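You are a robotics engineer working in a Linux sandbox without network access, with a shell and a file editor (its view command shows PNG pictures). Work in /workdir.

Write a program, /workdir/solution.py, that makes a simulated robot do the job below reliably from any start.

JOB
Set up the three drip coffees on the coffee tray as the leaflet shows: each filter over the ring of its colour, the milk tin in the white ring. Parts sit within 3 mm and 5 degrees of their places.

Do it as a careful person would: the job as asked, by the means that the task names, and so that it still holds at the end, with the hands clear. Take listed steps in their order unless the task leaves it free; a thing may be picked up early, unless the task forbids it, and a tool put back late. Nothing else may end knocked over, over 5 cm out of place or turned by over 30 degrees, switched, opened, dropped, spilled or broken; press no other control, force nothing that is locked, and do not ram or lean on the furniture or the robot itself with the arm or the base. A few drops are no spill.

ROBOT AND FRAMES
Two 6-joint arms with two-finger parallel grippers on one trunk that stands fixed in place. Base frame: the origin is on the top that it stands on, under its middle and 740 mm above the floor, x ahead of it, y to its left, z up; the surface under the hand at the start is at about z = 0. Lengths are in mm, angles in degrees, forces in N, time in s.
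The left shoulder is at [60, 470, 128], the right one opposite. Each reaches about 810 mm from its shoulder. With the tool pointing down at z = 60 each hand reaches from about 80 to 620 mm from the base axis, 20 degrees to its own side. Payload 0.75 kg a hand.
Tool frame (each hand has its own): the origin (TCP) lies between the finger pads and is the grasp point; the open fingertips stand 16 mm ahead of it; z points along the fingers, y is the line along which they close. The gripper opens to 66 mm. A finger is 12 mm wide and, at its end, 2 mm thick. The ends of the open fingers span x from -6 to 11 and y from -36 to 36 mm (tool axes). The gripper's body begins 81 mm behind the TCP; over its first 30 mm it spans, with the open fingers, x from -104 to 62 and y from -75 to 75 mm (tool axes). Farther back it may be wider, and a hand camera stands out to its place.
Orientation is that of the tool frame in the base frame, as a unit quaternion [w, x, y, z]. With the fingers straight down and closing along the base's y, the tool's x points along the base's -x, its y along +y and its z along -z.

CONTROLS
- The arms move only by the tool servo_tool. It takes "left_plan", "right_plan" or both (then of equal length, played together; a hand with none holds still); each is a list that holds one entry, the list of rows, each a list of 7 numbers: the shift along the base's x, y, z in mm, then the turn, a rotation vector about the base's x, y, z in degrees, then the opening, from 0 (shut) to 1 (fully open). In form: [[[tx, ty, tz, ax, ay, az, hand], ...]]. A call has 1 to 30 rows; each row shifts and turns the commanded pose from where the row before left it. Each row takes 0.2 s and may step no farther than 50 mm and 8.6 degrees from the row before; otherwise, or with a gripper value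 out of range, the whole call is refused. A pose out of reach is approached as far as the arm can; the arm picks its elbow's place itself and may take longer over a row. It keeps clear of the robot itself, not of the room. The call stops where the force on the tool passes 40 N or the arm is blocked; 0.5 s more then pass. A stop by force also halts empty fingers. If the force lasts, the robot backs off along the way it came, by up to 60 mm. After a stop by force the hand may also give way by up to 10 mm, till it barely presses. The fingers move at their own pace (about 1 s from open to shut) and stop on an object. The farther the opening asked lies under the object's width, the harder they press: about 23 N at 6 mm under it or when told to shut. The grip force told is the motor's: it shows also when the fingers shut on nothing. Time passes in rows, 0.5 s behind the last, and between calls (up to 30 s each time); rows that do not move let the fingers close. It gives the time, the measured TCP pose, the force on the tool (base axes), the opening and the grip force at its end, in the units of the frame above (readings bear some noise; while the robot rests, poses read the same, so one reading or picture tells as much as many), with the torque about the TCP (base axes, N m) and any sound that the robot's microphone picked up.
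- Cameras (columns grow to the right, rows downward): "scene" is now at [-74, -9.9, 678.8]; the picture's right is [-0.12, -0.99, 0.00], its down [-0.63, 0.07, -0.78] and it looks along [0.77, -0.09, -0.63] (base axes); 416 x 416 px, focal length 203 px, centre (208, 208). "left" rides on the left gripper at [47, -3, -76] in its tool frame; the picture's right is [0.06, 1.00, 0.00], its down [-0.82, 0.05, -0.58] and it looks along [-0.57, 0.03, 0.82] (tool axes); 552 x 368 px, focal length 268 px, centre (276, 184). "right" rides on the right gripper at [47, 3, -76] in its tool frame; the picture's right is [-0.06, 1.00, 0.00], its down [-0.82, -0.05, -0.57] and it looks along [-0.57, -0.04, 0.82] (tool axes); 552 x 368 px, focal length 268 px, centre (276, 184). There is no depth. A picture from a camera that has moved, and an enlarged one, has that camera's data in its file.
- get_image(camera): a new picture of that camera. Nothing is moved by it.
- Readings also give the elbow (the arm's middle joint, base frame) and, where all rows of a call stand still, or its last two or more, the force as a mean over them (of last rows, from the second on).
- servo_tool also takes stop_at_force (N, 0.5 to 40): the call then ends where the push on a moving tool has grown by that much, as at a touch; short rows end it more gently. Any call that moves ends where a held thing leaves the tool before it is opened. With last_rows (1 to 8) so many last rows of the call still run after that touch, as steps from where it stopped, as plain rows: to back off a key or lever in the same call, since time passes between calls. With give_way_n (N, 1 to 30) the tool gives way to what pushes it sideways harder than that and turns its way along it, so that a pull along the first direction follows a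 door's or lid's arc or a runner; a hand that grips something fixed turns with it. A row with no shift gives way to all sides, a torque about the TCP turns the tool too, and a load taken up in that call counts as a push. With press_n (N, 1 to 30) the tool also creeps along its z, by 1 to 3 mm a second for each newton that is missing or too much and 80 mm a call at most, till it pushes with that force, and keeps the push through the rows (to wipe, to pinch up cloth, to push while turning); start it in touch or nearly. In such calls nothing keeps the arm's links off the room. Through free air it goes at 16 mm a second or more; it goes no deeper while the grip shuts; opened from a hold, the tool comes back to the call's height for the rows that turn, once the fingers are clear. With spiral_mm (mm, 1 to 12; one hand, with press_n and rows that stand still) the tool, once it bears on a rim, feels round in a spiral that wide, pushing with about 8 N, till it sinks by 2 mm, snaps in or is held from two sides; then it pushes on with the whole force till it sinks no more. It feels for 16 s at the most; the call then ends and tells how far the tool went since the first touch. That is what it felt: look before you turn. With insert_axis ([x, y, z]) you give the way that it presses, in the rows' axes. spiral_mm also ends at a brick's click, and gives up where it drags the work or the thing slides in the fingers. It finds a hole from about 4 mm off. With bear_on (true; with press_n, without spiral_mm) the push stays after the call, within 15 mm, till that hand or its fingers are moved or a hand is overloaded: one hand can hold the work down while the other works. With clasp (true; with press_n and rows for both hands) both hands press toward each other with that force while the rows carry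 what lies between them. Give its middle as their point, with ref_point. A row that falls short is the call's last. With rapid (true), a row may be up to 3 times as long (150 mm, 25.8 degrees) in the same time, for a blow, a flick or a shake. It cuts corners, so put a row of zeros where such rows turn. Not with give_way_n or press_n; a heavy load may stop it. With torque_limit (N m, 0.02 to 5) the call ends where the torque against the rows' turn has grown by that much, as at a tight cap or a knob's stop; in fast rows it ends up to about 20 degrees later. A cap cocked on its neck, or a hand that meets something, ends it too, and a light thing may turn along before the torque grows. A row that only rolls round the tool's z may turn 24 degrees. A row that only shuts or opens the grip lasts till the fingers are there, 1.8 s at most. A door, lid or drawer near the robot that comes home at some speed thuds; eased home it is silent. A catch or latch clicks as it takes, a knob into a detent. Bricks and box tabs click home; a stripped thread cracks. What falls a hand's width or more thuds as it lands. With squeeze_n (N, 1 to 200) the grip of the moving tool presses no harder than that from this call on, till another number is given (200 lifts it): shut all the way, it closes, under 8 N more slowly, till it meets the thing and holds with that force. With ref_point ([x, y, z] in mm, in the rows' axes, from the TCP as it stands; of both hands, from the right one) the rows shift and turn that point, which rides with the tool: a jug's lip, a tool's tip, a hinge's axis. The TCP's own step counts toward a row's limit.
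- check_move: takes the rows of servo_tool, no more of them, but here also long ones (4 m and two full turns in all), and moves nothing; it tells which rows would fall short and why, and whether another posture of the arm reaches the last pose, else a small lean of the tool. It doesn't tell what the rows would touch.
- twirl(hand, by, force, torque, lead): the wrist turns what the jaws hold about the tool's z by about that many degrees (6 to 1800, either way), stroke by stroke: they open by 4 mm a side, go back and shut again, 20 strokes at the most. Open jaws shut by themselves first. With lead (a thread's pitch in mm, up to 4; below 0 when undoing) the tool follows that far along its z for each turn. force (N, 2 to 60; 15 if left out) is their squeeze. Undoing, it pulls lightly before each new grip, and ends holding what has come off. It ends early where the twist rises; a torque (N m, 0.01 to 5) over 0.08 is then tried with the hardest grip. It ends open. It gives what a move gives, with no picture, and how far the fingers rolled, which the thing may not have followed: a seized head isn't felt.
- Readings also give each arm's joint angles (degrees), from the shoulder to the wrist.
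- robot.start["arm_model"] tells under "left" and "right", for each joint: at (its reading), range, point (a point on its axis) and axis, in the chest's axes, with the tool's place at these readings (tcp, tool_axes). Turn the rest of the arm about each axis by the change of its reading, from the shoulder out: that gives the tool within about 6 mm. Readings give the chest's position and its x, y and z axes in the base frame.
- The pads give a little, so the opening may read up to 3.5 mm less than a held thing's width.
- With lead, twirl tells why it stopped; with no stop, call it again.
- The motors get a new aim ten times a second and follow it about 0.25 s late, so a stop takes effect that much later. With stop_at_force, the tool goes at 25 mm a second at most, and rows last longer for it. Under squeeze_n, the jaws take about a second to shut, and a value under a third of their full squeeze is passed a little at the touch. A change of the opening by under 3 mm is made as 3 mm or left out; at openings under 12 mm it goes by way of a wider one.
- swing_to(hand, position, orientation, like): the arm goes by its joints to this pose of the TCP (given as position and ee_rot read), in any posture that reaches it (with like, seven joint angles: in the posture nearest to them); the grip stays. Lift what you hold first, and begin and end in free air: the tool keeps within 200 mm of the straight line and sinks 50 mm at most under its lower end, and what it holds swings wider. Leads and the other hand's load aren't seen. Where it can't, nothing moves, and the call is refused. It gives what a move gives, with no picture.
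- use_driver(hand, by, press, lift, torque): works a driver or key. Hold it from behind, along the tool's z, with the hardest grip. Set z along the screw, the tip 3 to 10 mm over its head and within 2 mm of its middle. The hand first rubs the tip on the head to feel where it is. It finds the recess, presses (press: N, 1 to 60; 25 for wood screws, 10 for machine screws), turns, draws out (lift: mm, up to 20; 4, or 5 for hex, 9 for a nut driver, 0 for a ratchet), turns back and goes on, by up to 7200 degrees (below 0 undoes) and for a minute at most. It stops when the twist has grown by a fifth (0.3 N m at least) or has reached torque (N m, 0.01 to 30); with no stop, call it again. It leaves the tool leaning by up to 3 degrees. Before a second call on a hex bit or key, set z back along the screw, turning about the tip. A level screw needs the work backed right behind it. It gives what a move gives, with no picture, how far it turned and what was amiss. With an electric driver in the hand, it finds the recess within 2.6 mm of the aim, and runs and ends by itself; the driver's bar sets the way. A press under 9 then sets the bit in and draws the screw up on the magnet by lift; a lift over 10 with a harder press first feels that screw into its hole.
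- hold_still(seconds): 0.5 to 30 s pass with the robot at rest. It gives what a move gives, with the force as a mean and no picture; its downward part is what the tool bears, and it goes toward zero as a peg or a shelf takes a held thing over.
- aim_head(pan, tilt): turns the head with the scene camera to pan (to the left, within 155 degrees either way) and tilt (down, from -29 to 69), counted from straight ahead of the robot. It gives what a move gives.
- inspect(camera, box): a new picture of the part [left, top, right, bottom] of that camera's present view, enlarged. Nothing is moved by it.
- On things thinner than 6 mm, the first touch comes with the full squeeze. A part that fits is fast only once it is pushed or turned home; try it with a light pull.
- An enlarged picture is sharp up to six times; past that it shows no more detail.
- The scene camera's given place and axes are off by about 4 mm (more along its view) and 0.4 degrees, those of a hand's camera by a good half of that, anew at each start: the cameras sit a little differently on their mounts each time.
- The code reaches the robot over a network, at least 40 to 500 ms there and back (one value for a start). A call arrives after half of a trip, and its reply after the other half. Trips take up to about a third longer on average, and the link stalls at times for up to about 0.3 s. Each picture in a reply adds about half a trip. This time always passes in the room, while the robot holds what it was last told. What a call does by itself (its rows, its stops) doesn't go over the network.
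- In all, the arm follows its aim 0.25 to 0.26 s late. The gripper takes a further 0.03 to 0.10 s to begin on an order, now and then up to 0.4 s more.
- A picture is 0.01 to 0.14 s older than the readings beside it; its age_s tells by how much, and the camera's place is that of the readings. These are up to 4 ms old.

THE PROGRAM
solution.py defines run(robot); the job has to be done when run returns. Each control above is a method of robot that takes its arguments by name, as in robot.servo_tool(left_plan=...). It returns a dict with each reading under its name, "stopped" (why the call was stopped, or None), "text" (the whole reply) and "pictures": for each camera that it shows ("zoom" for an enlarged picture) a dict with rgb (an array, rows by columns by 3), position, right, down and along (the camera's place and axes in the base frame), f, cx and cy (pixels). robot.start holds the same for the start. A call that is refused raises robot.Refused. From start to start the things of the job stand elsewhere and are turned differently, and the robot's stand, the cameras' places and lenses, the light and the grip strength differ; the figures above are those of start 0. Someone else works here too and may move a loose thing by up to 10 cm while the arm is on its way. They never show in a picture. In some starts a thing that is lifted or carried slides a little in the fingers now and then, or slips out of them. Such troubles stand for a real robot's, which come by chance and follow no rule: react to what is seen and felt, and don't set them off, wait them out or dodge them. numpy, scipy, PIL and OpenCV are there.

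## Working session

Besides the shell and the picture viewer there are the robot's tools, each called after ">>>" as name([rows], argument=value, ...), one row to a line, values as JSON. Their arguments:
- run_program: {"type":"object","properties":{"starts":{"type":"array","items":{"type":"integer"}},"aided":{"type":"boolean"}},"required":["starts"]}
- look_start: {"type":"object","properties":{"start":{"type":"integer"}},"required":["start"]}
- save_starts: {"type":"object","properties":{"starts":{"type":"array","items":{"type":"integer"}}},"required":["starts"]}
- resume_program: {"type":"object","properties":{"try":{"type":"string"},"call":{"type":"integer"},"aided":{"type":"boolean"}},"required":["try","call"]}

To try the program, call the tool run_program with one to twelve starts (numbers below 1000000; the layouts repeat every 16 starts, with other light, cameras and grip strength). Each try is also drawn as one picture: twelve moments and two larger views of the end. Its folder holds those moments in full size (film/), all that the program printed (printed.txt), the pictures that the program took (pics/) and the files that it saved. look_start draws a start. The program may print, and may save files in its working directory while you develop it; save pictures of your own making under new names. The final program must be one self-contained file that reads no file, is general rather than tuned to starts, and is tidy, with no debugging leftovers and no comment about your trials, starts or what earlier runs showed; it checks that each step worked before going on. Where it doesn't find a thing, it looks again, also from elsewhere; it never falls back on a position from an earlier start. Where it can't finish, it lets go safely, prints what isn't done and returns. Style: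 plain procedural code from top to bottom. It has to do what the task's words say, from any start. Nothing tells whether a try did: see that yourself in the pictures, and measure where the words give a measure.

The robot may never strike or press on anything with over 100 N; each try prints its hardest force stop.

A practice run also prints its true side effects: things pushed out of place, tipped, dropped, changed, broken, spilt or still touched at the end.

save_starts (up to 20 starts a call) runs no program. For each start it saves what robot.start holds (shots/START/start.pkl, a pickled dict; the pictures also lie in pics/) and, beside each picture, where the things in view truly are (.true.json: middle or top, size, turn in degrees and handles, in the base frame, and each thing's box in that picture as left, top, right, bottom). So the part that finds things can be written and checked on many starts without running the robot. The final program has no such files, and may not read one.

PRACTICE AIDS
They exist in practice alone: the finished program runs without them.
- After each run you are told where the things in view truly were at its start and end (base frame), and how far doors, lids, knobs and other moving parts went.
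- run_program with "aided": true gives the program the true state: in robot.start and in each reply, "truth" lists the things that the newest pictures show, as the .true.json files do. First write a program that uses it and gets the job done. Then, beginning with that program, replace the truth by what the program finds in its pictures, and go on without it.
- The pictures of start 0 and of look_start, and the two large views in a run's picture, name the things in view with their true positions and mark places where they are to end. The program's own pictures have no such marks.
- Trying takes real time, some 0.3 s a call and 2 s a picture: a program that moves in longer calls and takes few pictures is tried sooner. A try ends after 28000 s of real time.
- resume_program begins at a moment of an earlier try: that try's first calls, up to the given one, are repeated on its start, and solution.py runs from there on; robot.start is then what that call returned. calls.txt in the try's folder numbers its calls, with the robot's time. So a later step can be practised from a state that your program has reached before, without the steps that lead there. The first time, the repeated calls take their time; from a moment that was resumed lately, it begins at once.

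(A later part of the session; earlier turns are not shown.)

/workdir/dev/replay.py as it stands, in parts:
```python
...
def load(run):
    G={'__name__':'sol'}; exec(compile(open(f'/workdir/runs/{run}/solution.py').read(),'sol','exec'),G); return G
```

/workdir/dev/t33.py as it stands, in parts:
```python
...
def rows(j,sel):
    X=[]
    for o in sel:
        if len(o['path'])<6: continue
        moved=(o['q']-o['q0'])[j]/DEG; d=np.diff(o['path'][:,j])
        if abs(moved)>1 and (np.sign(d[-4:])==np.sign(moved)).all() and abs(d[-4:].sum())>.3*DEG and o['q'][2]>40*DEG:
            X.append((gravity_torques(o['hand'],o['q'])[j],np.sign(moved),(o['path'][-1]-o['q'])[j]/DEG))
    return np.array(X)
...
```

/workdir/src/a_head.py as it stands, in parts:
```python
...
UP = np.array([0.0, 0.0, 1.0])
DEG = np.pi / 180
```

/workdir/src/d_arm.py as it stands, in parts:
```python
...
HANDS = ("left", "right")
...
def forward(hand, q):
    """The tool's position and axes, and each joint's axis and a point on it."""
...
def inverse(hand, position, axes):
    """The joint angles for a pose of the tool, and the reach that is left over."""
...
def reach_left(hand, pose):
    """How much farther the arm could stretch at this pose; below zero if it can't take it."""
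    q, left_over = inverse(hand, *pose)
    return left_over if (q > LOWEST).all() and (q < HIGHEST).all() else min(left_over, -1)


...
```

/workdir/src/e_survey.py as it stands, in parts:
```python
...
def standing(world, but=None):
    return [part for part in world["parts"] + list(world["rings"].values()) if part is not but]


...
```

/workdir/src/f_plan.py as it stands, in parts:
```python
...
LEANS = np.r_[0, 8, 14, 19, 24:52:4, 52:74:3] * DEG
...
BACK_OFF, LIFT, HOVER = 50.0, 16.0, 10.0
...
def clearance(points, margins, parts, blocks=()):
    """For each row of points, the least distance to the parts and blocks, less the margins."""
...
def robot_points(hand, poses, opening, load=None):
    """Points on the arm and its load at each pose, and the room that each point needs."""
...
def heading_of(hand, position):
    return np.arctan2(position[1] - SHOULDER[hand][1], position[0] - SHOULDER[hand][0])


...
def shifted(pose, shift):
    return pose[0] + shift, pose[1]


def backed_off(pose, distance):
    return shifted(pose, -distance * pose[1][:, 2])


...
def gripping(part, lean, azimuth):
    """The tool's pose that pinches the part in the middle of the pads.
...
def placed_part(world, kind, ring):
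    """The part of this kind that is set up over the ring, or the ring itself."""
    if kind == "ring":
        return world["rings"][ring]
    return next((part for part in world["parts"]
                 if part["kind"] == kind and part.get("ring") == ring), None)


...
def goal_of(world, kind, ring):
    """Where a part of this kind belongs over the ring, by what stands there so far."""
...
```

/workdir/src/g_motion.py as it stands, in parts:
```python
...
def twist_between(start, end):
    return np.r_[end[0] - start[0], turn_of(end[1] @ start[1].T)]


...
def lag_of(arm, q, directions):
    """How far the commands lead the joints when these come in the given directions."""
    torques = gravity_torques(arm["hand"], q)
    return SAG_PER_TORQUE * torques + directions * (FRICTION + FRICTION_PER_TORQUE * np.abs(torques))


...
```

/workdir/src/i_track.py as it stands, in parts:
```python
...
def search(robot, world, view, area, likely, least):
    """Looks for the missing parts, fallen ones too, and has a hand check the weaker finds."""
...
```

```bash
cd /workdir/dev; cat t80.py; python t80.py 030_start109 40 76 left | cut -c1-210; python t80.py 030_start109 143 162 left | cut -c1-210
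```

```text
# t80 RUN from to hand: readings per call
from lib import *
from replay import *
R=Replay(sys.argv[1]); hand=sys.argv[4]
for n in range(int(sys.argv[2]),int(sys.argv[3])+1):
    name,kw,r=R.L[n]
    if hand+'_position' not in r: print(n,name); continue
    P=np.array(r[hand+'_position']); A=mat(r[hand+'_ee_rot']); q,left=inverse(hand,P,A)
    rows=kw.get(hand+'_plan',[[]])[0]
    s=np.sum(rows,0)[:6] if rows else ''
    print(n,name[:5],len(rows),P,'q',np.round(q/DEG,1),'left %.1f'%left,'F',r[hand+'_ft_force'],'w',r[hand+'_opening'],'sum',s, r.get('stopped') or '')
print(R.L[n][2]['text'])
40 servo 0 [303.  434.3 298.9] q [ -9.1 -20.9  97.6   1.  101.8  -9.6] left 164.2 F [-1.0, 0.2, 0.5] w 66.1 sum  
41 servo 0 [303.  434.3 298.9] q [ -9.1 -20.9  97.6   1.  101.8  -9.6] left 164.2 F [1.3, 0.0, 0.3] w 66.1 sum  
42 servo 0 [303.  434.3 298.9] q [ -9.1 -20.9  97.6   1.  101.8  -9.6] left 164.2 F [0.0, -0.2, 0.2] w 66.1 sum  
43 get_image
44 servo 0 [302.9 434.4 298.9] q [ -9.1 -20.9  97.6   1.  101.8  -9.6] left 164.2 F [-0.4, 0.5, 0.6] w 66.1 sum  
45 servo 28 [415.3 109.7 108.3] q [-32.5  34.3  69.2 -34.5  83.7 105.1] left 75.8 F [-4.7, 3.5, -0.5] w 66.1 sum [ 113.2  -331.   -184.5   -42.92  -10.45 -128.43] 
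46 servo 3 [416.1 109.2 109.4] q [-32.5  34.3  68.9 -34.6  83.7 105.2] left 75.2 F [0.9, -0.3, 0.9] w 66.1 sum [ 1.    2.8   5.   -0.17 -0.3   0.55] 
47 get_image
48 servo 7 [402.3  93.   83.1] q [-35.   35.3  72.3 -35.1  78.8 105.8] left 83.9 F [1.5, -0.4, 1.4] w 66.1 sum [-17.5  -16.6  -35.3    0.68   1.04  -0.52] 
49 servo 1 [399.7  92.   78.8] q [-35.2  35.4  73.  -35.3  78.1 106. ] left 86.0 F [1.0, -0.7, 1.9] w 66.1 sum [-1.5  -1.4  -3.3   0.06  0.1  -0.11] 
50 servo 1 [397.7  89.8  75.5] q [-35.5  35.6  73.4 -35.4  77.5 106.1] left 87.0 F [1.0, -0.6, 1.0] w 66.1 sum [-1.5  -2.2  -3.6  -0.08 -0.08 -0.11] 
51 servo 1 [395.3  88.   69.9] q [-35.9  36.3  73.4 -35.5  77.5 106.4] left 86.9 F [-1.7, 0.0, 0.4] w 66.1 sum [-1.2  -1.9  -3.6  -0.01 -0.01 -0.1 ] 
52 servo 1 [394.5  87.6  67. ] q [-35.9  36.6  73.3 -35.6  77.5 106.1] left 86.8 F [-3.4, 2.7, 0.4] w 66.1 sum [-0.3  -1.4  -1.3   0.14  0.13  0.42] 
53 servo 1 [393.6  86.3  66.4] q [-36.   36.7  73.5 -35.9  77.3 106.5] left 87.2 F [-3.0, 2.9, 0.7] w 66.1 sum [-0.1  -1.4  -0.6  -0.63  0.02 -0.36] 
54 servo 2 [394.   85.8  66.3] q [-36.   36.8  73.4 -36.   77.3 106.6] left 86.9 F [-3.1, 3.1, 1.1] w 56.2 sum [0. 0. 0. 0. 0. 0.] 
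55 servo 6 [393.7  85.1  81.9] q [-36.   35.9  71.9 -35.9  79.4 105.3] left 82.9 F [-0.1, 0.1, -2.2] w 56.2 sum [ 1.8   0.2  31.   -0.8  -1.03  0.52] 
56 get_image
57 servo 8 [392.3  84.7 126.5] q [-36.   33.3  67.8 -35.7  84.8 101.2] left 72.4 F [1.7, 0.4, -2.2] w 56.2 sum [-1.7   0.5  44.8  -0.26  0.3  -0.07] 
58 servo 25 [479.5 -76.6 134.8] q [-54.3  49.4  38.    7.8  54.8 -13.9] left 16.5 F [-5.0, 6.7, -1.6] w 56.2 sum [  83.1  -164.1     0.     -4.34   -8.08   88.45] 
59 servo 8 [479.2 -78.1  98.5] q [-54.4  50.   43.8   8.1  48.5 -14.9] left 24.3 F [2.4, -2.2, 3.3] w 56.2 sum [  1.2    3.4  -44.5    0.81   0.63   0.13] 
60 get_image
61 servo 1 [480.2 -78.9  98.3] q [-54.4  49.9  44.3   8.4  47.5 -15.2] left 25.1 F [0.8, -2.2, 5.3] w 56.2 sum [ 0.8  -0.2  -3.8  -0.02 -0.3   0.05] 
62 servo 1 [480.6 -80.7  97.1] q [-54.5  50.   44.6   8.9  46.6 -15.4] left 25.5 F [3.2, -6.5, 7.2] w 56.3 sum [-0.3   0.7  -2.1   0.15  0.03  0.02] 
63 servo 1 [479.3 -80.6  96.5] q [-54.6  49.9  44.9   8.9  46.6 -15.5] left 25.9 F [3.4, -7.5, 8.0] w 56.3 sum [-0.9   1.8  -3.    0.7   0.27  0.17] 
64 servo 1 [477.2 -79.2  95.3] q [-54.8  49.7  45.3   9.7  47.  -15.9] left 26.6 F [-0.9, -1.2, 7.0] w 56.3 sum [-0.2   1.3  -2.3   0.38 -0.06  0.19] 
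65 servo 1 [477.7 -80.7  93.5] q [-55.   49.7  46.   10.6  45.8 -16.3] left 27.6 F [4.1, -6.5, 8.3] w 56.0 sum [ 0.6   0.   -2.2  -0.06 -0.62  0.17] 
66 servo 1 [476.7 -80.3  93.1] q [-55.1  49.2  47.   10.9  45.  -16.6] left 29.2 F [4.2, -8.1, 8.4] w 56.0 sum [-0.3   1.5  -2.8   0.48  0.    0.36] 
67 servo 1 [476.7 -80.3  93. ] q [-55.2  49.2  47.2  11.6  44.8 -17.6] left 29.6 F [3.2, -7.6, 9.5] w 55.8 sum [ 0.4   0.7  -1.1  -0.1  -0.34  0.27] 
68 servo 1 [476.4 -80.6  92.6] q [-55.4  49.2  47.2  12.2  44.8 -17.9] left 29.6 F [3.9, -8.4, 9.6] w 56.0 sum [ 0.1   0.9  -1.5   0.32 -0.21  0.13] 
69 servo 1 [476.2 -79.6  91.6] q [-55.4  49.2  47.4  12.6  44.9 -18.4] left 29.9 F [3.6, -8.5, 8.5] w 56.0 sum [-0.2   1.4  -1.7   0.52 -0.07  0.22] 
70 servo 1 [475.2 -79.   90.5] q [-55.5  48.8  48.4  13.   44.2 -18.6] left 31.6 F [4.1, -8.1, 9.6] w 55.8 sum [ 0.5  -0.1  -0.4  -0.01 -0.28 -0.06] 
71 servo 2 [476.  -79.3  90.7] q [-55.5  48.9  48.4  13.4  44.  -18.8] left 31.6 F [0.7, -1.3, 0.7] w 65.7 sum [0. 0. 0. 0. 0. 0.] 
72 servo 9 [453.1 -59.  128.8] q [-56.1  37.2  64.   15.1  36.5 -20.7] left 63.2 F [4.2, -5.9, 0.6] w 65.7 sum [-30.7    9.3   71.4   -3.33  -2.4   -1.52] 
73 get_image
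74 servo 28 [305.9 430.4 297.7] q [ -9.1 -22.6  99.3   0.   98.3  -9.4] left 170.5 F [0.2, -1.2, -2.7] w 65.7 sum [-144.2   492.    149.3    13.09   37.1    43.79] 
75 servo 3 [305.2 430.2 298. ] q [ -9.2 -22.6  99.3  -0.   98.4  -9.6] left 170.3 F [-0.8, 1.7, -1.3] w 65.7 sum [ 0.3  -1.5  -3.9   0.11  0.71 -0.14] 
76 get_image
taken
143 get_image
144 servo 0 [305.5 429.6 299.7] q [ -9.5 -22.6  99.    0.2  98.6  -9.7] left 169.1 F [0.6, 0.2, 0.2] w 65.7 sum  
145 servo 28 [592.8 283.8 140.7] q [-19.   29.9  65.6  -0.7  65.6   0.5] left 67.0 F [-2.4, 0.6, -1.6] w 65.7 sum [ 291.6  -146.8  -145.9    -1.84  -15.22  -19.31] 
146 get_image
147 servo 8 [602.5 279.5 106.4] q [-19.1  33.2  66.7  -0.8  61.    0.8] left 69.7 F [-5.4, 2.1, 0.0] w 65.7 sum [  9.1   -6.6  -38.    -0.04   0.4   -0.25] 
148 servo 1 [604.9 279.5 104.5] q [-19.2  33.6  66.3  -0.1  60.8  -0.2] left 68.7 F [-4.8, 1.7, -0.5] w 65.7 sum [ 2.    0.2  -2.1   0.24 -0.46  0.39] 
149 servo 1 [606.1 278.4  95.1] q [-19.2  34.7  66.1  -0.4  60.4   0. ] left 68.1 F [-5.2, 1.6, -1.2] w 65.7 sum [  0.2   -0.9  -10.3    0.35   0.76  -0.06] 
150 servo 1 [607.4 277.9  84.3] q [-19.2  36.   65.9  -0.3  60.   -0.1] left 67.7 F [-4.5, 1.6, -1.2] w 65.7 sum [  1.7   -1.6  -10.7    0.09   0.32  -0.12] 
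151 servo 2 [608.1 277.6  84.6] q [-19.2  36.1  65.6  -0.3  60.2  -0. ] left 66.9 F [-3.7, 0.9, 1.5] w 55.6 sum [0. 0. 0. 0. 0. 0.] 
152 servo 6 [605.7 275.9  98.5] q [-19.   33.   68.9  -2.   56.8   1.5] left 75.2 F [0.0, 0.3, -3.9] w 55.6 sum [ 2.2   2.4  34.1  -2.83 -4.24 -0.4 ] 
153 get_image
154 servo 28 [410.3  79.9 130.2] q [-47.2  19.4  85.6  -3.   51.8   2.4] left 123.3 F [-1.5, 2.6, -1.0] w 55.6 sum [-200.9  -202.     11.4    -0.17   -0.55  -28.91] 
155 servo 8 [409.7  79.5  92.7] q [-47.2  21.5  89.9  -3.6  45.2   3.3] left 137.2 F [0.4, -0.1, 0.3] w 55.6 sum [  0.1    4.5  -42.8    0.64   0.41  -0.11] 
156 get_image
157 servo 1 [408.1  80.2  85.6] q [-47.2  21.6  91.4  -4.1  43.3   3.4] left 142.3 F [1.3, -1.2, 0.8] w 55.6 sum [-0.7   1.1  -4.1  -1.21 -0.11  0.3 ] 
158 servo 1 [410.1  78.2  85.2] q [-47.1  21.3  92.4  -4.4  40.9   3.7] left 145.6 F [0.9, -3.2, 6.2] w 55.6 sum [-0.2  -0.1  -4.3  -0.7  -0.55 -0.06] 
159 servo 1 [409.7  76.6  83.7] q [-47.1  21.3  93.1  -5.2  39.4   4.4] left 148.0 F [1.4, -3.0, 6.4] w 55.6 sum [-0.5   0.3  -3.1  -0.39 -0.26 -0.06] 
160 servo 1 [409.8  76.2  83.6] q [-47.1  21.1  93.5  -5.5  38.6   4.8] left 149.6 F [0.2, -3.1, 7.9] w 55.4 sum [-0.3   0.3  -2.7  -0.25 -0.23 -0.04] 
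161 servo 1 [409.6  76.2  83.6] q [-47.1  20.9  94.1  -5.4  37.6   4.7] left 151.7 F [1.2, -2.0, 8.0] w 55.4 sum [-0.3   0.3  -1.3  -0.21 -0.12 -0.04] 
162 servo 1 [409.3  76.   83.1] q [-47.2  20.8  94.5  -5.6  37.1   5. ] left 152.9 F [0.3, -2.5, 9.7] w 55.4 sum [-0.3   0.5  -1.5  -0.16 -0.28  0.04] 
time: 251.9
left_position: [409.3, 76.0, 83.1]
left_ee_rot: [0.209, 0.399, 0.884, -0.121]
left_ft_force: [0.3, -2.5, 9.7]
left_torque: [0.18, -0.03, -0.01]
left_opening: 55.4
left_gripper_force: 14.0
left_joint angles: [47.1, 20.8, 0.0, 94.4, 5.7, 37.2, -5.2]
left_elbow: [170.1, 350.8, 387.2]
right_position: [304.7, -466.7, 298.7]
right_ee_rot: [0.0, 0.024, 0.999, 0.038]
right_ft_force: [0.2, 0.7, -0.8]
right_torque: [0.02, 0.01, -0.01]
right_opening: 65.9
right_gripper_force: 0.1
right_joint angles: [-2.8, -20.2, 0.0, 97.2, 4.5, 103.2, 0.9]
right_elbow: [12.1, -468.0, 430.1]
left joints allow a turn about the tool's z of: [170.0, -180.0]
chest position: [-0.1, 0.1, 128.1]
chest axes: [[1.0, 0.0, 0.0001], [0.0, 1.0, 0.0], [-0.0001, 0.0, 1.0]]
head pan, tilt: [-6.0, 49.9]
```

```bash
cd /workdir/dev; cat lib.py | head -20; cat > t90.py <<'EOF'
# lead (command - reading - modelled lag) at the looks after a free travel, as a twist of the tool
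from lib import *
import pickle,glob,sys
allr=[]
for pre in sys.argv[1:]:
  for f in sorted(glob.glob(f'/workdir/runs/{pre}*/log.pkl')):
    L,S,H=pickle.load(open(f,'rb')); rows=[]
    for n,v in S.items():
        if not isinstance(n,int): continue
        arm=v[1]; hand=arm['hand']; name,kw,r=L[n-1]
        if name!='servo_tool' or len(kw.get(hand+'_plan',[[]])[0])<3: continue
        lead=inverse(hand,*arm['command'])[0]-arm['q']-lag_of(arm,arm['q'],arm['directions'])
        tw=twist_between(forward(hand,arm['q'])[:2],forward(hand,arm['q']+lead)[:2])
        rows.append((n,hand=='left',*(lead/DEG),np.linalg.norm(tw[:3]),np.linalg.norm(tw[3:])/DEG,inverse(hand,*arm['read'])[1]))
    R=np.array(rows); allr.append(R); k=R[:,9].argmax()
    print(f.split('/')[3],'max|lead|',np.abs(R[:,2:8]).max(0).round(1),'mm %.1f deg %.1f at %d'%(R[:,8].max(),R[:,9].max(),R[k,0]),'median mm %.1f deg %.1f'%tuple(np.median(R[:,8:10],0)))
R=np.vstack(allr); print(len(R)); 
for p in (50,90,99,99.7): print(p,np.percentile(np.abs(R[:,2:10]),p,axis=0).round(2))
EOF
OMP_NUM_THREADS=1 python t90.py 028 030
```

```text
import glob,pickle,sys,json
sys.path.insert(0,'/workdir/dev')
for _f in sorted(glob.glob('/workdir/src/[a-y]_*.py')): exec(compile(open(_f).read(),_f,'exec'))
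np.set_printoptions(precision=2,suppress=True,linewidth=200)
def truth_parts(things):
    out=[]
    for t in things:
        n=t['name']; c=np.array(t['centre'])
        if 'tray' in n:
            for col,dx,dy in (('white',1,1),('teal',1,-1),('gold',-1,1),('red',-1,-1)):
                out.append(new_part('ring',col,[c[0]+52*dx,c[1]+52*dy,22]))
            continue
        kind=[k for k in ('glass','tin','plate','chamber','disc','lid') if k in n.split()]
        if not kind: continue
        kind=kind[0]; col=n.split()[0] if kind in('plate','chamber','lid') else None
        p=new_part(kind,col,c-[0,0,HEIGHT[kind]/2],about_z(t['yaw']*DEG)); p['tilt']=t['tilt']; p['handles']=True
        out.append(p)
    return out
def draw(view,parts,scale=2,only=None,col=(255,0,255)):
    im=cv2.resize(view['rgb'][:,:,::-1],None,fx=scale,fy=scale,interpolation=cv2.INTER_CUBIC)
028_start137 max|lead| [0.2 0.5 0.8 0.7 0.7 0.9] mm 5.1 deg 0.8 at 496 median mm 1.5 deg 0.2
028_start143 max|lead| [0.2 0.5 1.3 1.3 0.8 1.6] mm 4.0 deg 0.7 at 41 median mm 1.4 deg 0.3
028_start151 max|lead| [0.2 0.6 1.4 0.8 0.9 0.8] mm 5.2 deg 0.6 at 37 median mm 1.5 deg 0.2
028_start152 max|lead| [0.3 0.4 0.8 1.2 0.8 1.5] mm 4.2 deg 0.7 at 98 median mm 1.2 deg 0.3
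028_start153 max|lead| [0.2 0.4 1.  2.  0.7 1.9] mm 7.9 deg 0.8 at 146 median mm 1.2 deg 0.2
028_start154 max|lead| [0.2 0.4 1.2 0.6 0.9 0.9] mm 6.1 deg 0.6 at 263 median mm 1.1 deg 0.3
028_start155 max|lead| [0.2 0.4 1.1 0.7 0.8 0.8] mm 7.2 deg 0.7 at 143 median mm 1.1 deg 0.3
028_start156 max|lead| [0.4 0.7 1.1 1.1 0.8 0.9] mm 6.4 deg 1.0 at 36 median mm 1.4 deg 0.3
028_start157 max|lead| [0.3 0.5 1.3 0.9 0.9 1. ] mm 4.2 deg 0.7 at 136 median mm 1.3 deg 0.2
028_start158 max|lead| [0.2 0.5 1.3 1.1 0.8 1. ] mm 5.9 deg 0.6 at 370 median mm 1.2 deg 0.2
028_start159 max|lead| [0.2 0.4 0.7 0.9 0.7 1.6] mm 4.0 deg 1.0 at 37 median mm 1.1 deg 0.2
028_start160 max|lead| [0.3 0.5 0.9 0.9 0.8 0.8] mm 6.9 deg 0.7 at 167 median mm 1.2 deg 0.2
030_start106 max|lead| [0.3 0.5 0.9 1.2 0.8 1.1] mm 6.7 deg 0.7 at 194 median mm 1.3 deg 0.3
030_start109 max|lead| [ 1.3  3.2  5.9 25.4  7.  26.3] mm 7.1 deg 3.8 at 553 median mm 2.1 deg 0.4
030_start110 max|lead| [0.3 0.4 1.2 0.7 0.7 0.7] mm 10.6 deg 0.9 at 188 median mm 1.4 deg 0.3
030_start132 max|lead| [0.3 0.4 0.8 0.5 0.6 0.6] mm 5.3 deg 0.6 at 126 median mm 1.3 deg 0.3
030_start137 max|lead| [0.4 0.6 1.  0.8 0.7 0.7] mm 4.8 deg 0.6 at 144 median mm 1.5 deg 0.2
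030_start161 max|lead| [0.2 0.5 0.9 0.8 0.7 0.9] mm 4.4 deg 0.7 at 383 median mm 1.1 deg 0.3
030_start162 max|lead| [0.3 0.6 1.2 1.  0.9 0.8] mm 4.1 deg 0.6 at 288 median mm 1.1 deg 0.3
030_start168 max|lead| [0.7 0.6 1.4 1.  0.9 1.1] mm 5.1 deg 0.7 at 154 median mm 1.6 deg 0.3
1585
50 [0.05 0.12 0.22 0.12 0.18 0.14 1.33 0.26]
90 [0.14 0.32 0.56 0.4  0.49 0.42 2.97 0.47]
99 [0.38 0.65 1.51 1.3  0.93 1.57 5.32 1.34]
99.7 [0.76 1.7  3.79 6.39 5.54 6.16 6.92 3.6 ]
```

```bash
cd /workdir; head -9 runs/030_start109/notes.txt | cut -c1-150; head -7 runs/028_start157/notes.txt | cut -c1-150; cd dev; cat > t91.py <<'EOF'
# view shares of the looks with a held part over a ring or over the tray's middle
import glob,re,sys,numpy as np
out={'ring':[], 'tray':[], 'other':[], 'take':[], 'lift':[]}
for pre in sys.argv[1:]:
  for f in sorted(glob.glob(f'/workdir/runs/{pre}*/notes.txt')):
    kind=None;k=0
    for l in open(f):
        m=re.search(r'MOVE t\d+ (\w+):\w* \[.*?\] -> (\[.*?\]|\w+)',l)
        if m:
            g=m[2]; k=0
            kind='ring' if m[1] in('glass','tin') and g[0]!='[' else 'tray' if g[0]=='[' and float(g.strip('[]').split()[2])>20 else 'other' if g[0]!='[' else None
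        m=re.search(r'^\s*(\d+)\s+look f(\S+).*held',l)
        if m:
            k+=1
            if k>1 and kind: out[kind].append((float(m[2]),f.split('/')[3],m[1]))
for k,v in out.items():
    if v: v.sort(); print(k,len(v),np.percentile([x[0] for x in v],[1,5,50]),v[:7])
EOF
python t91.py 025 026 028 030; grep -c DOUBT ../runs/02[568]*/notes.txt ../runs/030*/notes.txt | grep -v ":0"; grep -h "DOUBT ring" ../runs/02[34568]*/notes.txt | wc -l
```

```text
 15 FOUND 16 least 0.66
 18    look f0.82 d[-2.5 -0.9  2.1] [ 0.3  1.9 -0.6]
 20    look f0.90 d[ 1.2  1.1 -1. ] [0.2 0.  0.1]
 24    look f0.87 d[ 1.6 -3.4  0.4] [-4.  -1.9  3.6]
 26    look f0.87 d[-1.2  0.1  0.7] [0.  0.1 0. ]
 26 MOVE t49 plate:gold [662. -37.   5.] -> [ 586. -256.   13.] right lean 64 take 0 put -16 cost 42
 28    look f0.75 d[ 1.  -0.6 -2.2] [-0.   0.1 -0.1] plate 0.78 [-0.7  0.  -0. ] [-1.3  1.6  0.4]
 33    ease 4 [-0.2 -0.6  0.3] tilt 0.7
 36    look f0.52 d[0.  0.2 0.2] [ 0. -0. -0.] held 0.83 [-0.5  0.3 -0.6] [-0.3 -0.8  0.6] w54.4
 13 FOUND 16 least 0.54
 16    look f0.84 d[1.2 4.2 1.6] [ 0.5  2.1 -0.9]
 18    look f0.89 d[-1.   0.6 -0.5] [-0.1  0.2  0. ]
 22    look f0.80 d[2.2 0.6 1.1] [-4.1 -1.9  3.2]
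 24    look f0.84 d[-0.1  0.3  0.4] [-0.1 -0.2 -0. ]
 24 MOVE t60 plate:gold [663. -36.   5.] -> [ 585. -255.   13.] right lean 64 take 0 put -16 cost 41
 26    look f0.74 d[ 0.9 -0.3 -2. ] [-0.   0.1  0. ] plate 0.80 [-0.8  0.   0.1] [ 0.1  0.8 -0. ]
ring 359 [0.4958 0.599  0.74  ] [(0.42, '025_start140', '82'), (0.48, '025_start132', '128'), (0.48, '025_start140', '95'), (0.49, '025_start140', '199'), (0.5, '025_start140', '125'), (0.52, '025_start140', '187'), (0.52, '030_start132', '130')]
tray 54 [0.5009 0.7665 0.86  ] [(0.22, '030_start109', '60'), (0.75, '026_start141', '60'), (0.76, '028_start157', '58'), (0.77, '026_start145', '131'), (0.78, '028_start154', '81'), (0.79, '030_start161', '97'), (0.8, '025_start132', '42')]
other 1028 [0.58 0.64 0.76] [(0.49, '026_start140', '250'), (0.52, '025_start136', '485'), (0.53, '025_start140', '400'), (0.54, '026_start140', '450'), (0.54, '028_start152', '305'), (0.54, '028_start153', '528'), (0.55, '028_start152', '475')]
../runs/025_start137/notes.txt:3
../runs/030_start109/notes.txt:2
0
```

```bash
cd /workdir/dev; cat > t92.py <<'EOF'
from lib import *
import pickle
for run in ('030_start162','030_start132'):
  L,S,H=pickle.load(open(f'/workdir/runs/{run}/log.pkl','rb'))
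  for key in [k for k in S if str(k)[0]=='j']:
    world,ring,view=S[key]; part=placed_part(world,'disc',ring); goal=goal_of(world,'disc',ring)
    print(run,key,ring,'p',part['p'],'seat is',part['seat'] is placed_part(world,'chamber',ring))
    others=standing(world,part); under=[part['seat']]; near=[o for o in others if o is not part['seat']]
    for hand in HANDS:
      for lean in LEANS[:7]:
        az=heading_of(hand,part['p']); pose=gripping(part,lean,az); res=[]
        for op in (34,22,18):
            poses=[backed_off(pose,s*BACK_OFF) for s in (0,.2,.5,1)]+[shifted(pose,56*UP)]
            pts,m=robot_points(hand,poses,op); res.append((op,round(clearance(pts[:3],m,under,world['ground']).min(),1),round(clearance(pts,m,near,[world['leaflet']]).min(),1)))
        r=min(reach_left(hand,p) for p in poses)
        if r>0: print('  ',hand,'lean %.0f reach %.0f'%(lean/DEG,r),[tuple(float(x) for x in t) for t in res])
  break
EOF
OMP_NUM_THREADS=1 python t92.py
```

```text
030_start162 j354 teal p [536.07 -73.4  126.9 ] seat is True
   right lean 24 reach 2 [(34.0, -1.0, 16.0), (22.0, -1.0, 16.0), (18.0, -1.0, 16.0)]
   right lean 28 reach 16 [(34.0, -1.0, 16.0), (22.0, -1.0, 16.0), (18.0, -1.0, 16.0)]
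   right lean 32 reach 31 [(34.0, -1.0, 16.0), (22.0, -1.0, 16.0), (18.0, -1.0, 16.0)]
030_start162 j386 gold p [431.5   31.24 126.63] seat is True
   left lean 14 reach 4 [(34.0, -1.0, 16.0), (22.0, 1.0, 16.0), (18.0, 1.1, 16.0)]
   left lean 19 reach 22 [(34.0, -1.0, 16.0), (22.0, -0.5, 16.0), (18.0, -0.5, 16.0)]
   left lean 24 reach 40 [(34.0, -1.0, 16.0), (22.0, -1.0, 16.0), (18.0, -1.0, 16.0)]
   left lean 28 reach 54 [(34.0, -1.0, 16.0), (22.0, -1.0, 16.0), (18.0, -1.0, 16.0)]
   left lean 32 reach 69 [(34.0, -1.0, 16.0), (22.0, -1.0, 16.0), (18.0, -1.0, 16.0)]
   right lean 28 reach 12 [(34.0, -1.0, -5.5), (22.0, -1.0, -5.5), (18.0, -1.0, -5.5)]
   right lean 32 reach 26 [(34.0, -1.0, 16.0), (22.0, -1.0, 16.0), (18.0, -1.0, 16.0)]
030_start162 j422 red p [431.87 -74.69 127.14] seat is True
   right lean 8 reach 12 [(34.0, -1.0, 5.4), (22.0, 2.0, 5.4), (18.0, 3.0, 5.4)]
   right lean 14 reach 33 [(34.0, -1.0, 16.0), (22.0, 1.5, 16.0), (18.0, 1.7, 16.0)]
   right lean 19 reach 50 [(34.0, -1.0, 16.0), (22.0, 0.0, 16.0), (18.0, 0.1, 16.0)]
   right lean 24 reach 68 [(34.0, -1.0, 16.0), (22.0, -1.0, 16.0), (18.0, -1.0, 16.0)]
   right lean 28 reach 82 [(34.0, -1.0, 16.0), (22.0, -1.0, 16.0), (18.0, -1.0, 16.0)]
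   right lean 32 reach 97 [(34.0, -1.0, 16.0), (22.0, -1.0, 16.0), (18.0, -1.0, 16.0)]
```

```bash
cd /workdir/dev; cat > t93.py <<'EOF'
# true disc offsets (radial from the shoulder, lateral) before and after the release, by lean
import pickle,sys,re,glob,numpy as np
np.set_printoptions(precision=1,suppress=True,linewidth=200)
SH={'left':np.array([60,470.]),'right':np.array([60,-470.])}; SG={'teal':(1,-1),'gold':(-1,1),'red':(-1,-1)}
rows=[]
for pre in sys.argv[1:]:
 for f in sorted(glob.glob(f'/workdir/runs/{pre}*/notes.txt')):
  L,S,H=pickle.load(open(f.replace('notes.txt','log.pkl'),'rb')); cur=None
  for l in open(f):
    m=re.search(r'^\s*(\d+) MOVE t\d+ (\w+):\w* \[.*?\] -> (\w+) (\w+) lean (\d+)',l)
    if ' MOVE ' in l: cur=m.groups() if m and m[2]=='disc' else None
    m=re.search(r'^\s*(\d+)\s+(ok|REDO) off \[\s*(\S+)\s+(\S+?)\s*\] dz (\S+) tilt (\S+)',l)
    if m and cur:
        n=int(m[1]); n0=int(cur[0]); ring,hand,lean=cur[2],cur[3],int(cur[4])
        tr=[t for k in range(n) for t in L[k][2].get('truth',[]) if 'tray' in t['name']][-1]
        a=np.radians(tr['yaw']-90); c=np.array(tr['centre'][:2])+np.array([[np.cos(a),-np.sin(a)],[np.sin(a),np.cos(a)]])@SG[ring]*52
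        u=(c-SH[hand])/np.linalg.norm(c-SH[hand]); B=np.array([u,[-u[1],u[0]]])
        def at(k,kind):
            ts=[t for t in L[k][2].get('truth',[]) if kind in t['name'].split() and np.linalg.norm(np.array(t['centre'][:2])-c)<10]
            return (B@(np.array(ts[0]['centre'][:2])-c),ts[0]['centre'][2],ts[0]['tilt']) if ts else (np.full(2,np.nan),np.nan,np.nan)
        b,o,e,ch=at(n-3,'disc'),at(n-2,'disc'),at(n,'disc'),at(n,'chamber'); est=B@[float(m[3]),float(m[4])]
        rows.append((lean,f.split('/')[3],ring,b,o,e,ch,est,L[n-3][2].get(hand+'_ft_force'),float(m[6]),L[n-2][2].get(hand+'_opening')))
rows.sort(key=lambda r:r[0])
for lean,run,ring,b,o,e,ch,est,F,t,w in rows:
    if lean>=19: print(lean,run[1:3]+run[9:],ring[0],'held',b[0],'z%+.0f t%.0f'%(b[1]-142,b[2]),'open',o[0],'z%+.0f'%(o[1]-142),'end',e[0],'ch',ch[0],'est',est,'t',t,'w',w)
for lo,hi in((0,15),(15,25),(25,33),(33,60)):
    R=[r for r in rows if lo<=r[0]<hi]
    if not R: continue
    b,e,est=(np.array([r[k][0] if k<7 else r[k] for r in R]) for k in(3,5,7))
    print(lo,hi,len(R),'held',np.nanmean(b,0),np.nanstd(b,0),'move',np.nanmean(e-b,0),np.nanstd(e-b,0),'end',np.nanmean(e,0),np.nanstd(e,0),'est-true',np.nanmean(est-e,0),np.nanstd(est-e,0))
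EOF
python t93.py 020 030
```

```text
19 20105 g held [ 0.8 -0.6] z+3 t0 open [1.4 0.1] z+0 end [1.4 0.1] ch [0. 0.] est [0.7 1. ] t 0.5 w 17.9
19 20108 g held [0.6 0.8] z+4 t1 open [-0.8  0.6] z+0 end [-0.8  0.6] ch [-0.8  0.6] est [-0.9  0.3] t 0.5 w 17.8
19 20110 r held [ 1.4 -1.3] z+3 t1 open [ 1.4 -1.3] z+0 end [ 1.4 -1.3] ch [ 0.7 -0.6] est [ 1.3 -0.3] t 0.1 w 17.6
19 30161 t held [0. 0.] z+4 t1 open [0. 0.] z+0 end [0. 0.] ch [-0.8  0.5] est [-0.2  0.7] t 0.0 w 17.9
19 30162 g held [1.4 0.1] z+5 t1 open [-0.8  0.6] z+0 end [-0.8  0.6] ch [0.6 0.8] est [-1.4  0.2] t 0.2 w 18.0
19 30168 g held [0.6 0.8] z+4 t0 open [-1.5  1.3] z+0 end [-1.5  1.3] ch [-0.1  1.4] est [-1.4  1. ] t 0.5 w 17.9
24 20100 t held [-0.6 -0.8] z+1 t1 open [-0.6 -0.8] z+0 end [-0.6 -0.8] ch [-0.6 -0.8] est [-0.8 -0.2] t 0.6 w 17.8
24 20101 g held [0.6 0.8] z+5 t2 open [1.4 0.1] z+0 end [1.4 0.1] ch [0. 0.] est [1.2 0.5] t 1.1 w 17.8
24 20102 g held [0. 0.] z+5 t0 open [0. 0.] z+0 end [0. 0.] ch [0. 0.] est [-0.5 -0.3] t 0.2 w 17.8
24 20104 g held [1.4 0.1] z+2 t1 open [0.6 0.8] z+0 end [0.6 0.8] ch [0. 0.] est [0.2 0.2] t 0.4 w 17.8
24 20110 g held [1.4 0.2] z+2 t0 open [ 2.2 -0.4] z+0 end [ 2.2 -0.4] ch [ 0.7 -0.5] est [ 0.9 -0.9] t 0.6 w 17.8
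24 30106 t held [ 0.8 -0.6] z+5 t0 open [ 0.8 -0.6] z+0 end [ 0.8 -0.6] ch [0. 0.] est [ 0.9 -0.7] t 0.2 w 17.8
24 30109 g held [1.4 0.3] z+1 t0 open [ 0.8 -0.6] z+0 end [ 0.8 -0.6] ch [ 0.3 -1.4] est [ 0.6 -0.2] t 0.3 w 17.8
24 30110 g held [ 0.7 -0.5] z+5 t0 open [ 2.2 -0.4] z+0 end [ 2.2 -0.4] ch [-0.   0.1] est [ 0.5 -0.4] t 0.4 w 17.9
24 30132 t held [ 0.8 -0.6] z+4 t1 open [ 0.8 -0.6] z+0 end [ 0.8 -0.6] ch [0. 0.] est [ 0.6 -1. ] t 0.4 w 18.0
24 30137 g held [0. 0.] z+3 t0 open [0. 0.] z+0 end [0. 0.] ch [0. 0.] est [-0.8 -0.2] t 0.1 w 18.0
28 20103 t held [1.3 1.5] z+6 t0 open [0.6 0.8] z+0 end [0.6 0.8] ch [-0.8  0.6] est [1.1 1.2] t 0.2 w 17.9
28 20106 g held [1.4 0.2] z+7 t0 open [1.2 1.6] z+0 end [1.2 1.6] ch [0.6 0.8] est [0.8 1.4] t 0.5 w 17.8
28 20109 t held [0. 0.] z+7 t1 open [0. 0.] z+0 end [0. 0.] ch [0. 0.] est [-0.3  0.2] t 0.4 w 17.8
28 20109 g held [1.4 0.2] z+6 t0 open [ 2.2 -0.4] z+0 end [ 2.2 -0.4] ch [1.4 0.2] est [-0.6 -0.6] t 2.0 w 17.8
28 30106 g held [2.8 0.4] z+4 t0 open [ 2.2 -0.4] z+0 end [ 2.2 -0.4] ch [1.4 0.2] est [1.4 0.2] t 0.9 w 17.8
28 30137 t held [ 0.8 -0.6] z+6 t1 open [ 0.8 -0.6] z+0 end [ 0.8 -0.6] ch [0. 0.] est [ 1.1 -0.7] t 0.8 w 18.0
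32 20101 t held [0. 0.] z+5 t0 open [-2.2  0.5] z+0 end [-2.2  0.5] ch [-1.4 -0.1] est [-1.7  0.4] t 0.4 w 17.8
32 20102 t held [-0.8  0.6] z+7 t2 open [0. 0.] z+0 end [0. 0.] ch [0. 0.] est [0.4 0.5] t 0.3 w 17.8
32 20104 t held [0. 0.] z+8 t0 open [ 0.8 -0.6] z+0 end [ 0.8 -0.6] ch [0. 0.] est [ 0.4 -0. ] t 0.3 w 17.8
32 20105 t held [0. 0.] z+8 t0 open [1.4 0.1] z+0 end [1.4 0.1] ch [0. 0.] est [1.  0.4] t 0.1 w 17.9
32 20108 t held [ 0.1 -1.4] z+8 t1 open [-1.4 -0.1] z+0 end [-1.4 -0.1] ch [-0.5 -2.2] est [-0.9  0.5] t 0.4 w 17.8
32 20110 t held [ 1.4 -1.3] z+8 t1 open [ 0.8 -2.1] z+0 end [ 0.8 -2.1] ch [ 0.6 -0.7] est [-0.1 -0.9] t 0.1 w 17.8
32 30110 t held [ 2.1 -0.5] z+6 t1 open [ 2.8 -1.1] z+0 end [ 2.8 -1.1] ch [ 1.4 -1.3] est [ 2.5 -0.4] t 0.1 w 17.9
32 30162 t held [0. 0.] z+6 t0 open [0.6 0.8] z+0 end [0.6 0.8] ch [ 0.1 -1.4] est [1.1 0.5] t 0.2 w 17.7
32 30168 t held [0. 0.] z+7 t1 open [-0.1  1.4] z+0 end [-0.1  1.4] ch [0.6 0.8] est [0.1 1.8] t 0.2 w 17.7
36 20103 g held [ 1.5 -1.3] z+9 t0 open [ 1.5 -1.3] z+0 end [ 1.5 -1.3] ch [ 0.8 -0.6] est [ 1.2 -1.2] t 0.6 w 17.6
36 30161 g held [2.  1.1] z+9 t2 open [2.  1.1] z+0 end [2.  1.1] ch [0.6 0.8] est [-0.8  1.4] t 2.0 w 17.9
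44 20100 g held [0.6 0.8] z+9 t3 open [0. 0.] z+0 end [0. 0.] ch [1.4 0.2] est [-0.5  0.4] t 0.5 w 17.8
44 30132 g held [1.4 0.2] z+10 t0 open [2.8 0.4] z+0 end [2.8 0.4] ch [0.6 0.8] est [1.6 0.5] t 0.6 w 17.8
48 20106 t held [-2. -1.] z+8 t3 open [-2.8 -0.4] z+0 end [-2.8 -0.4] ch [-1.4 -0.2] est [-2.6  0.5] t 0.4 w 17.8
0 15 18 held [-0.3 -0.3] [0.9 0.7] move [-0.1  0.2] [0.6 0.6] end [-0.4 -0.2] [0.9 0.8] est-true [-0.1  0. ] [0.3 0.4]
15 25 16 held [ 0.7 -0.1] [0.6 0.6] move [-0.2  0. ] [1.  0.4] end [ 0.5 -0.1] [1.  0.6] est-true [-0.5  0.1] [0.5 0.5]
25 33 15 held [ 0.7 -0.1] [0.9 0.7] move [-0.  0.] [0.9 0.8] end [ 0.6 -0. ] [1.3 0.9] est-true [-0.2  0.3] [0.8 0.4]
33 60 5 held [ 0.7 -0. ] [1.4 1. ] move [-0. -0.] [0.8 0.5] end [ 0.7 -0.1] [2.  0.8] est-true [-0.9  0.4] [1.  0.3]
```

```bash
cd /workdir; ls; wc -l src/*; diff -r src src_v8 && echo same
```

```text
__pycache__
dev
pics
runs
shots
solution.py
src
src_v0
src_v1
src_v2
src_v3
src_v4
src_v5
src_v6
src_v7
src_v8
start0
viz
    19 src/a_head.py
   195 src/b_shapes.py
   246 src/c_vision.py
   129 src/d_arm.py
   401 src/e_survey.py
   596 src/f_plan.py
   220 src/g_motion.py
   265 src/h_look.py
   216 src/i_track.py
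   251 src/j_job.py
  2538 total
same
```

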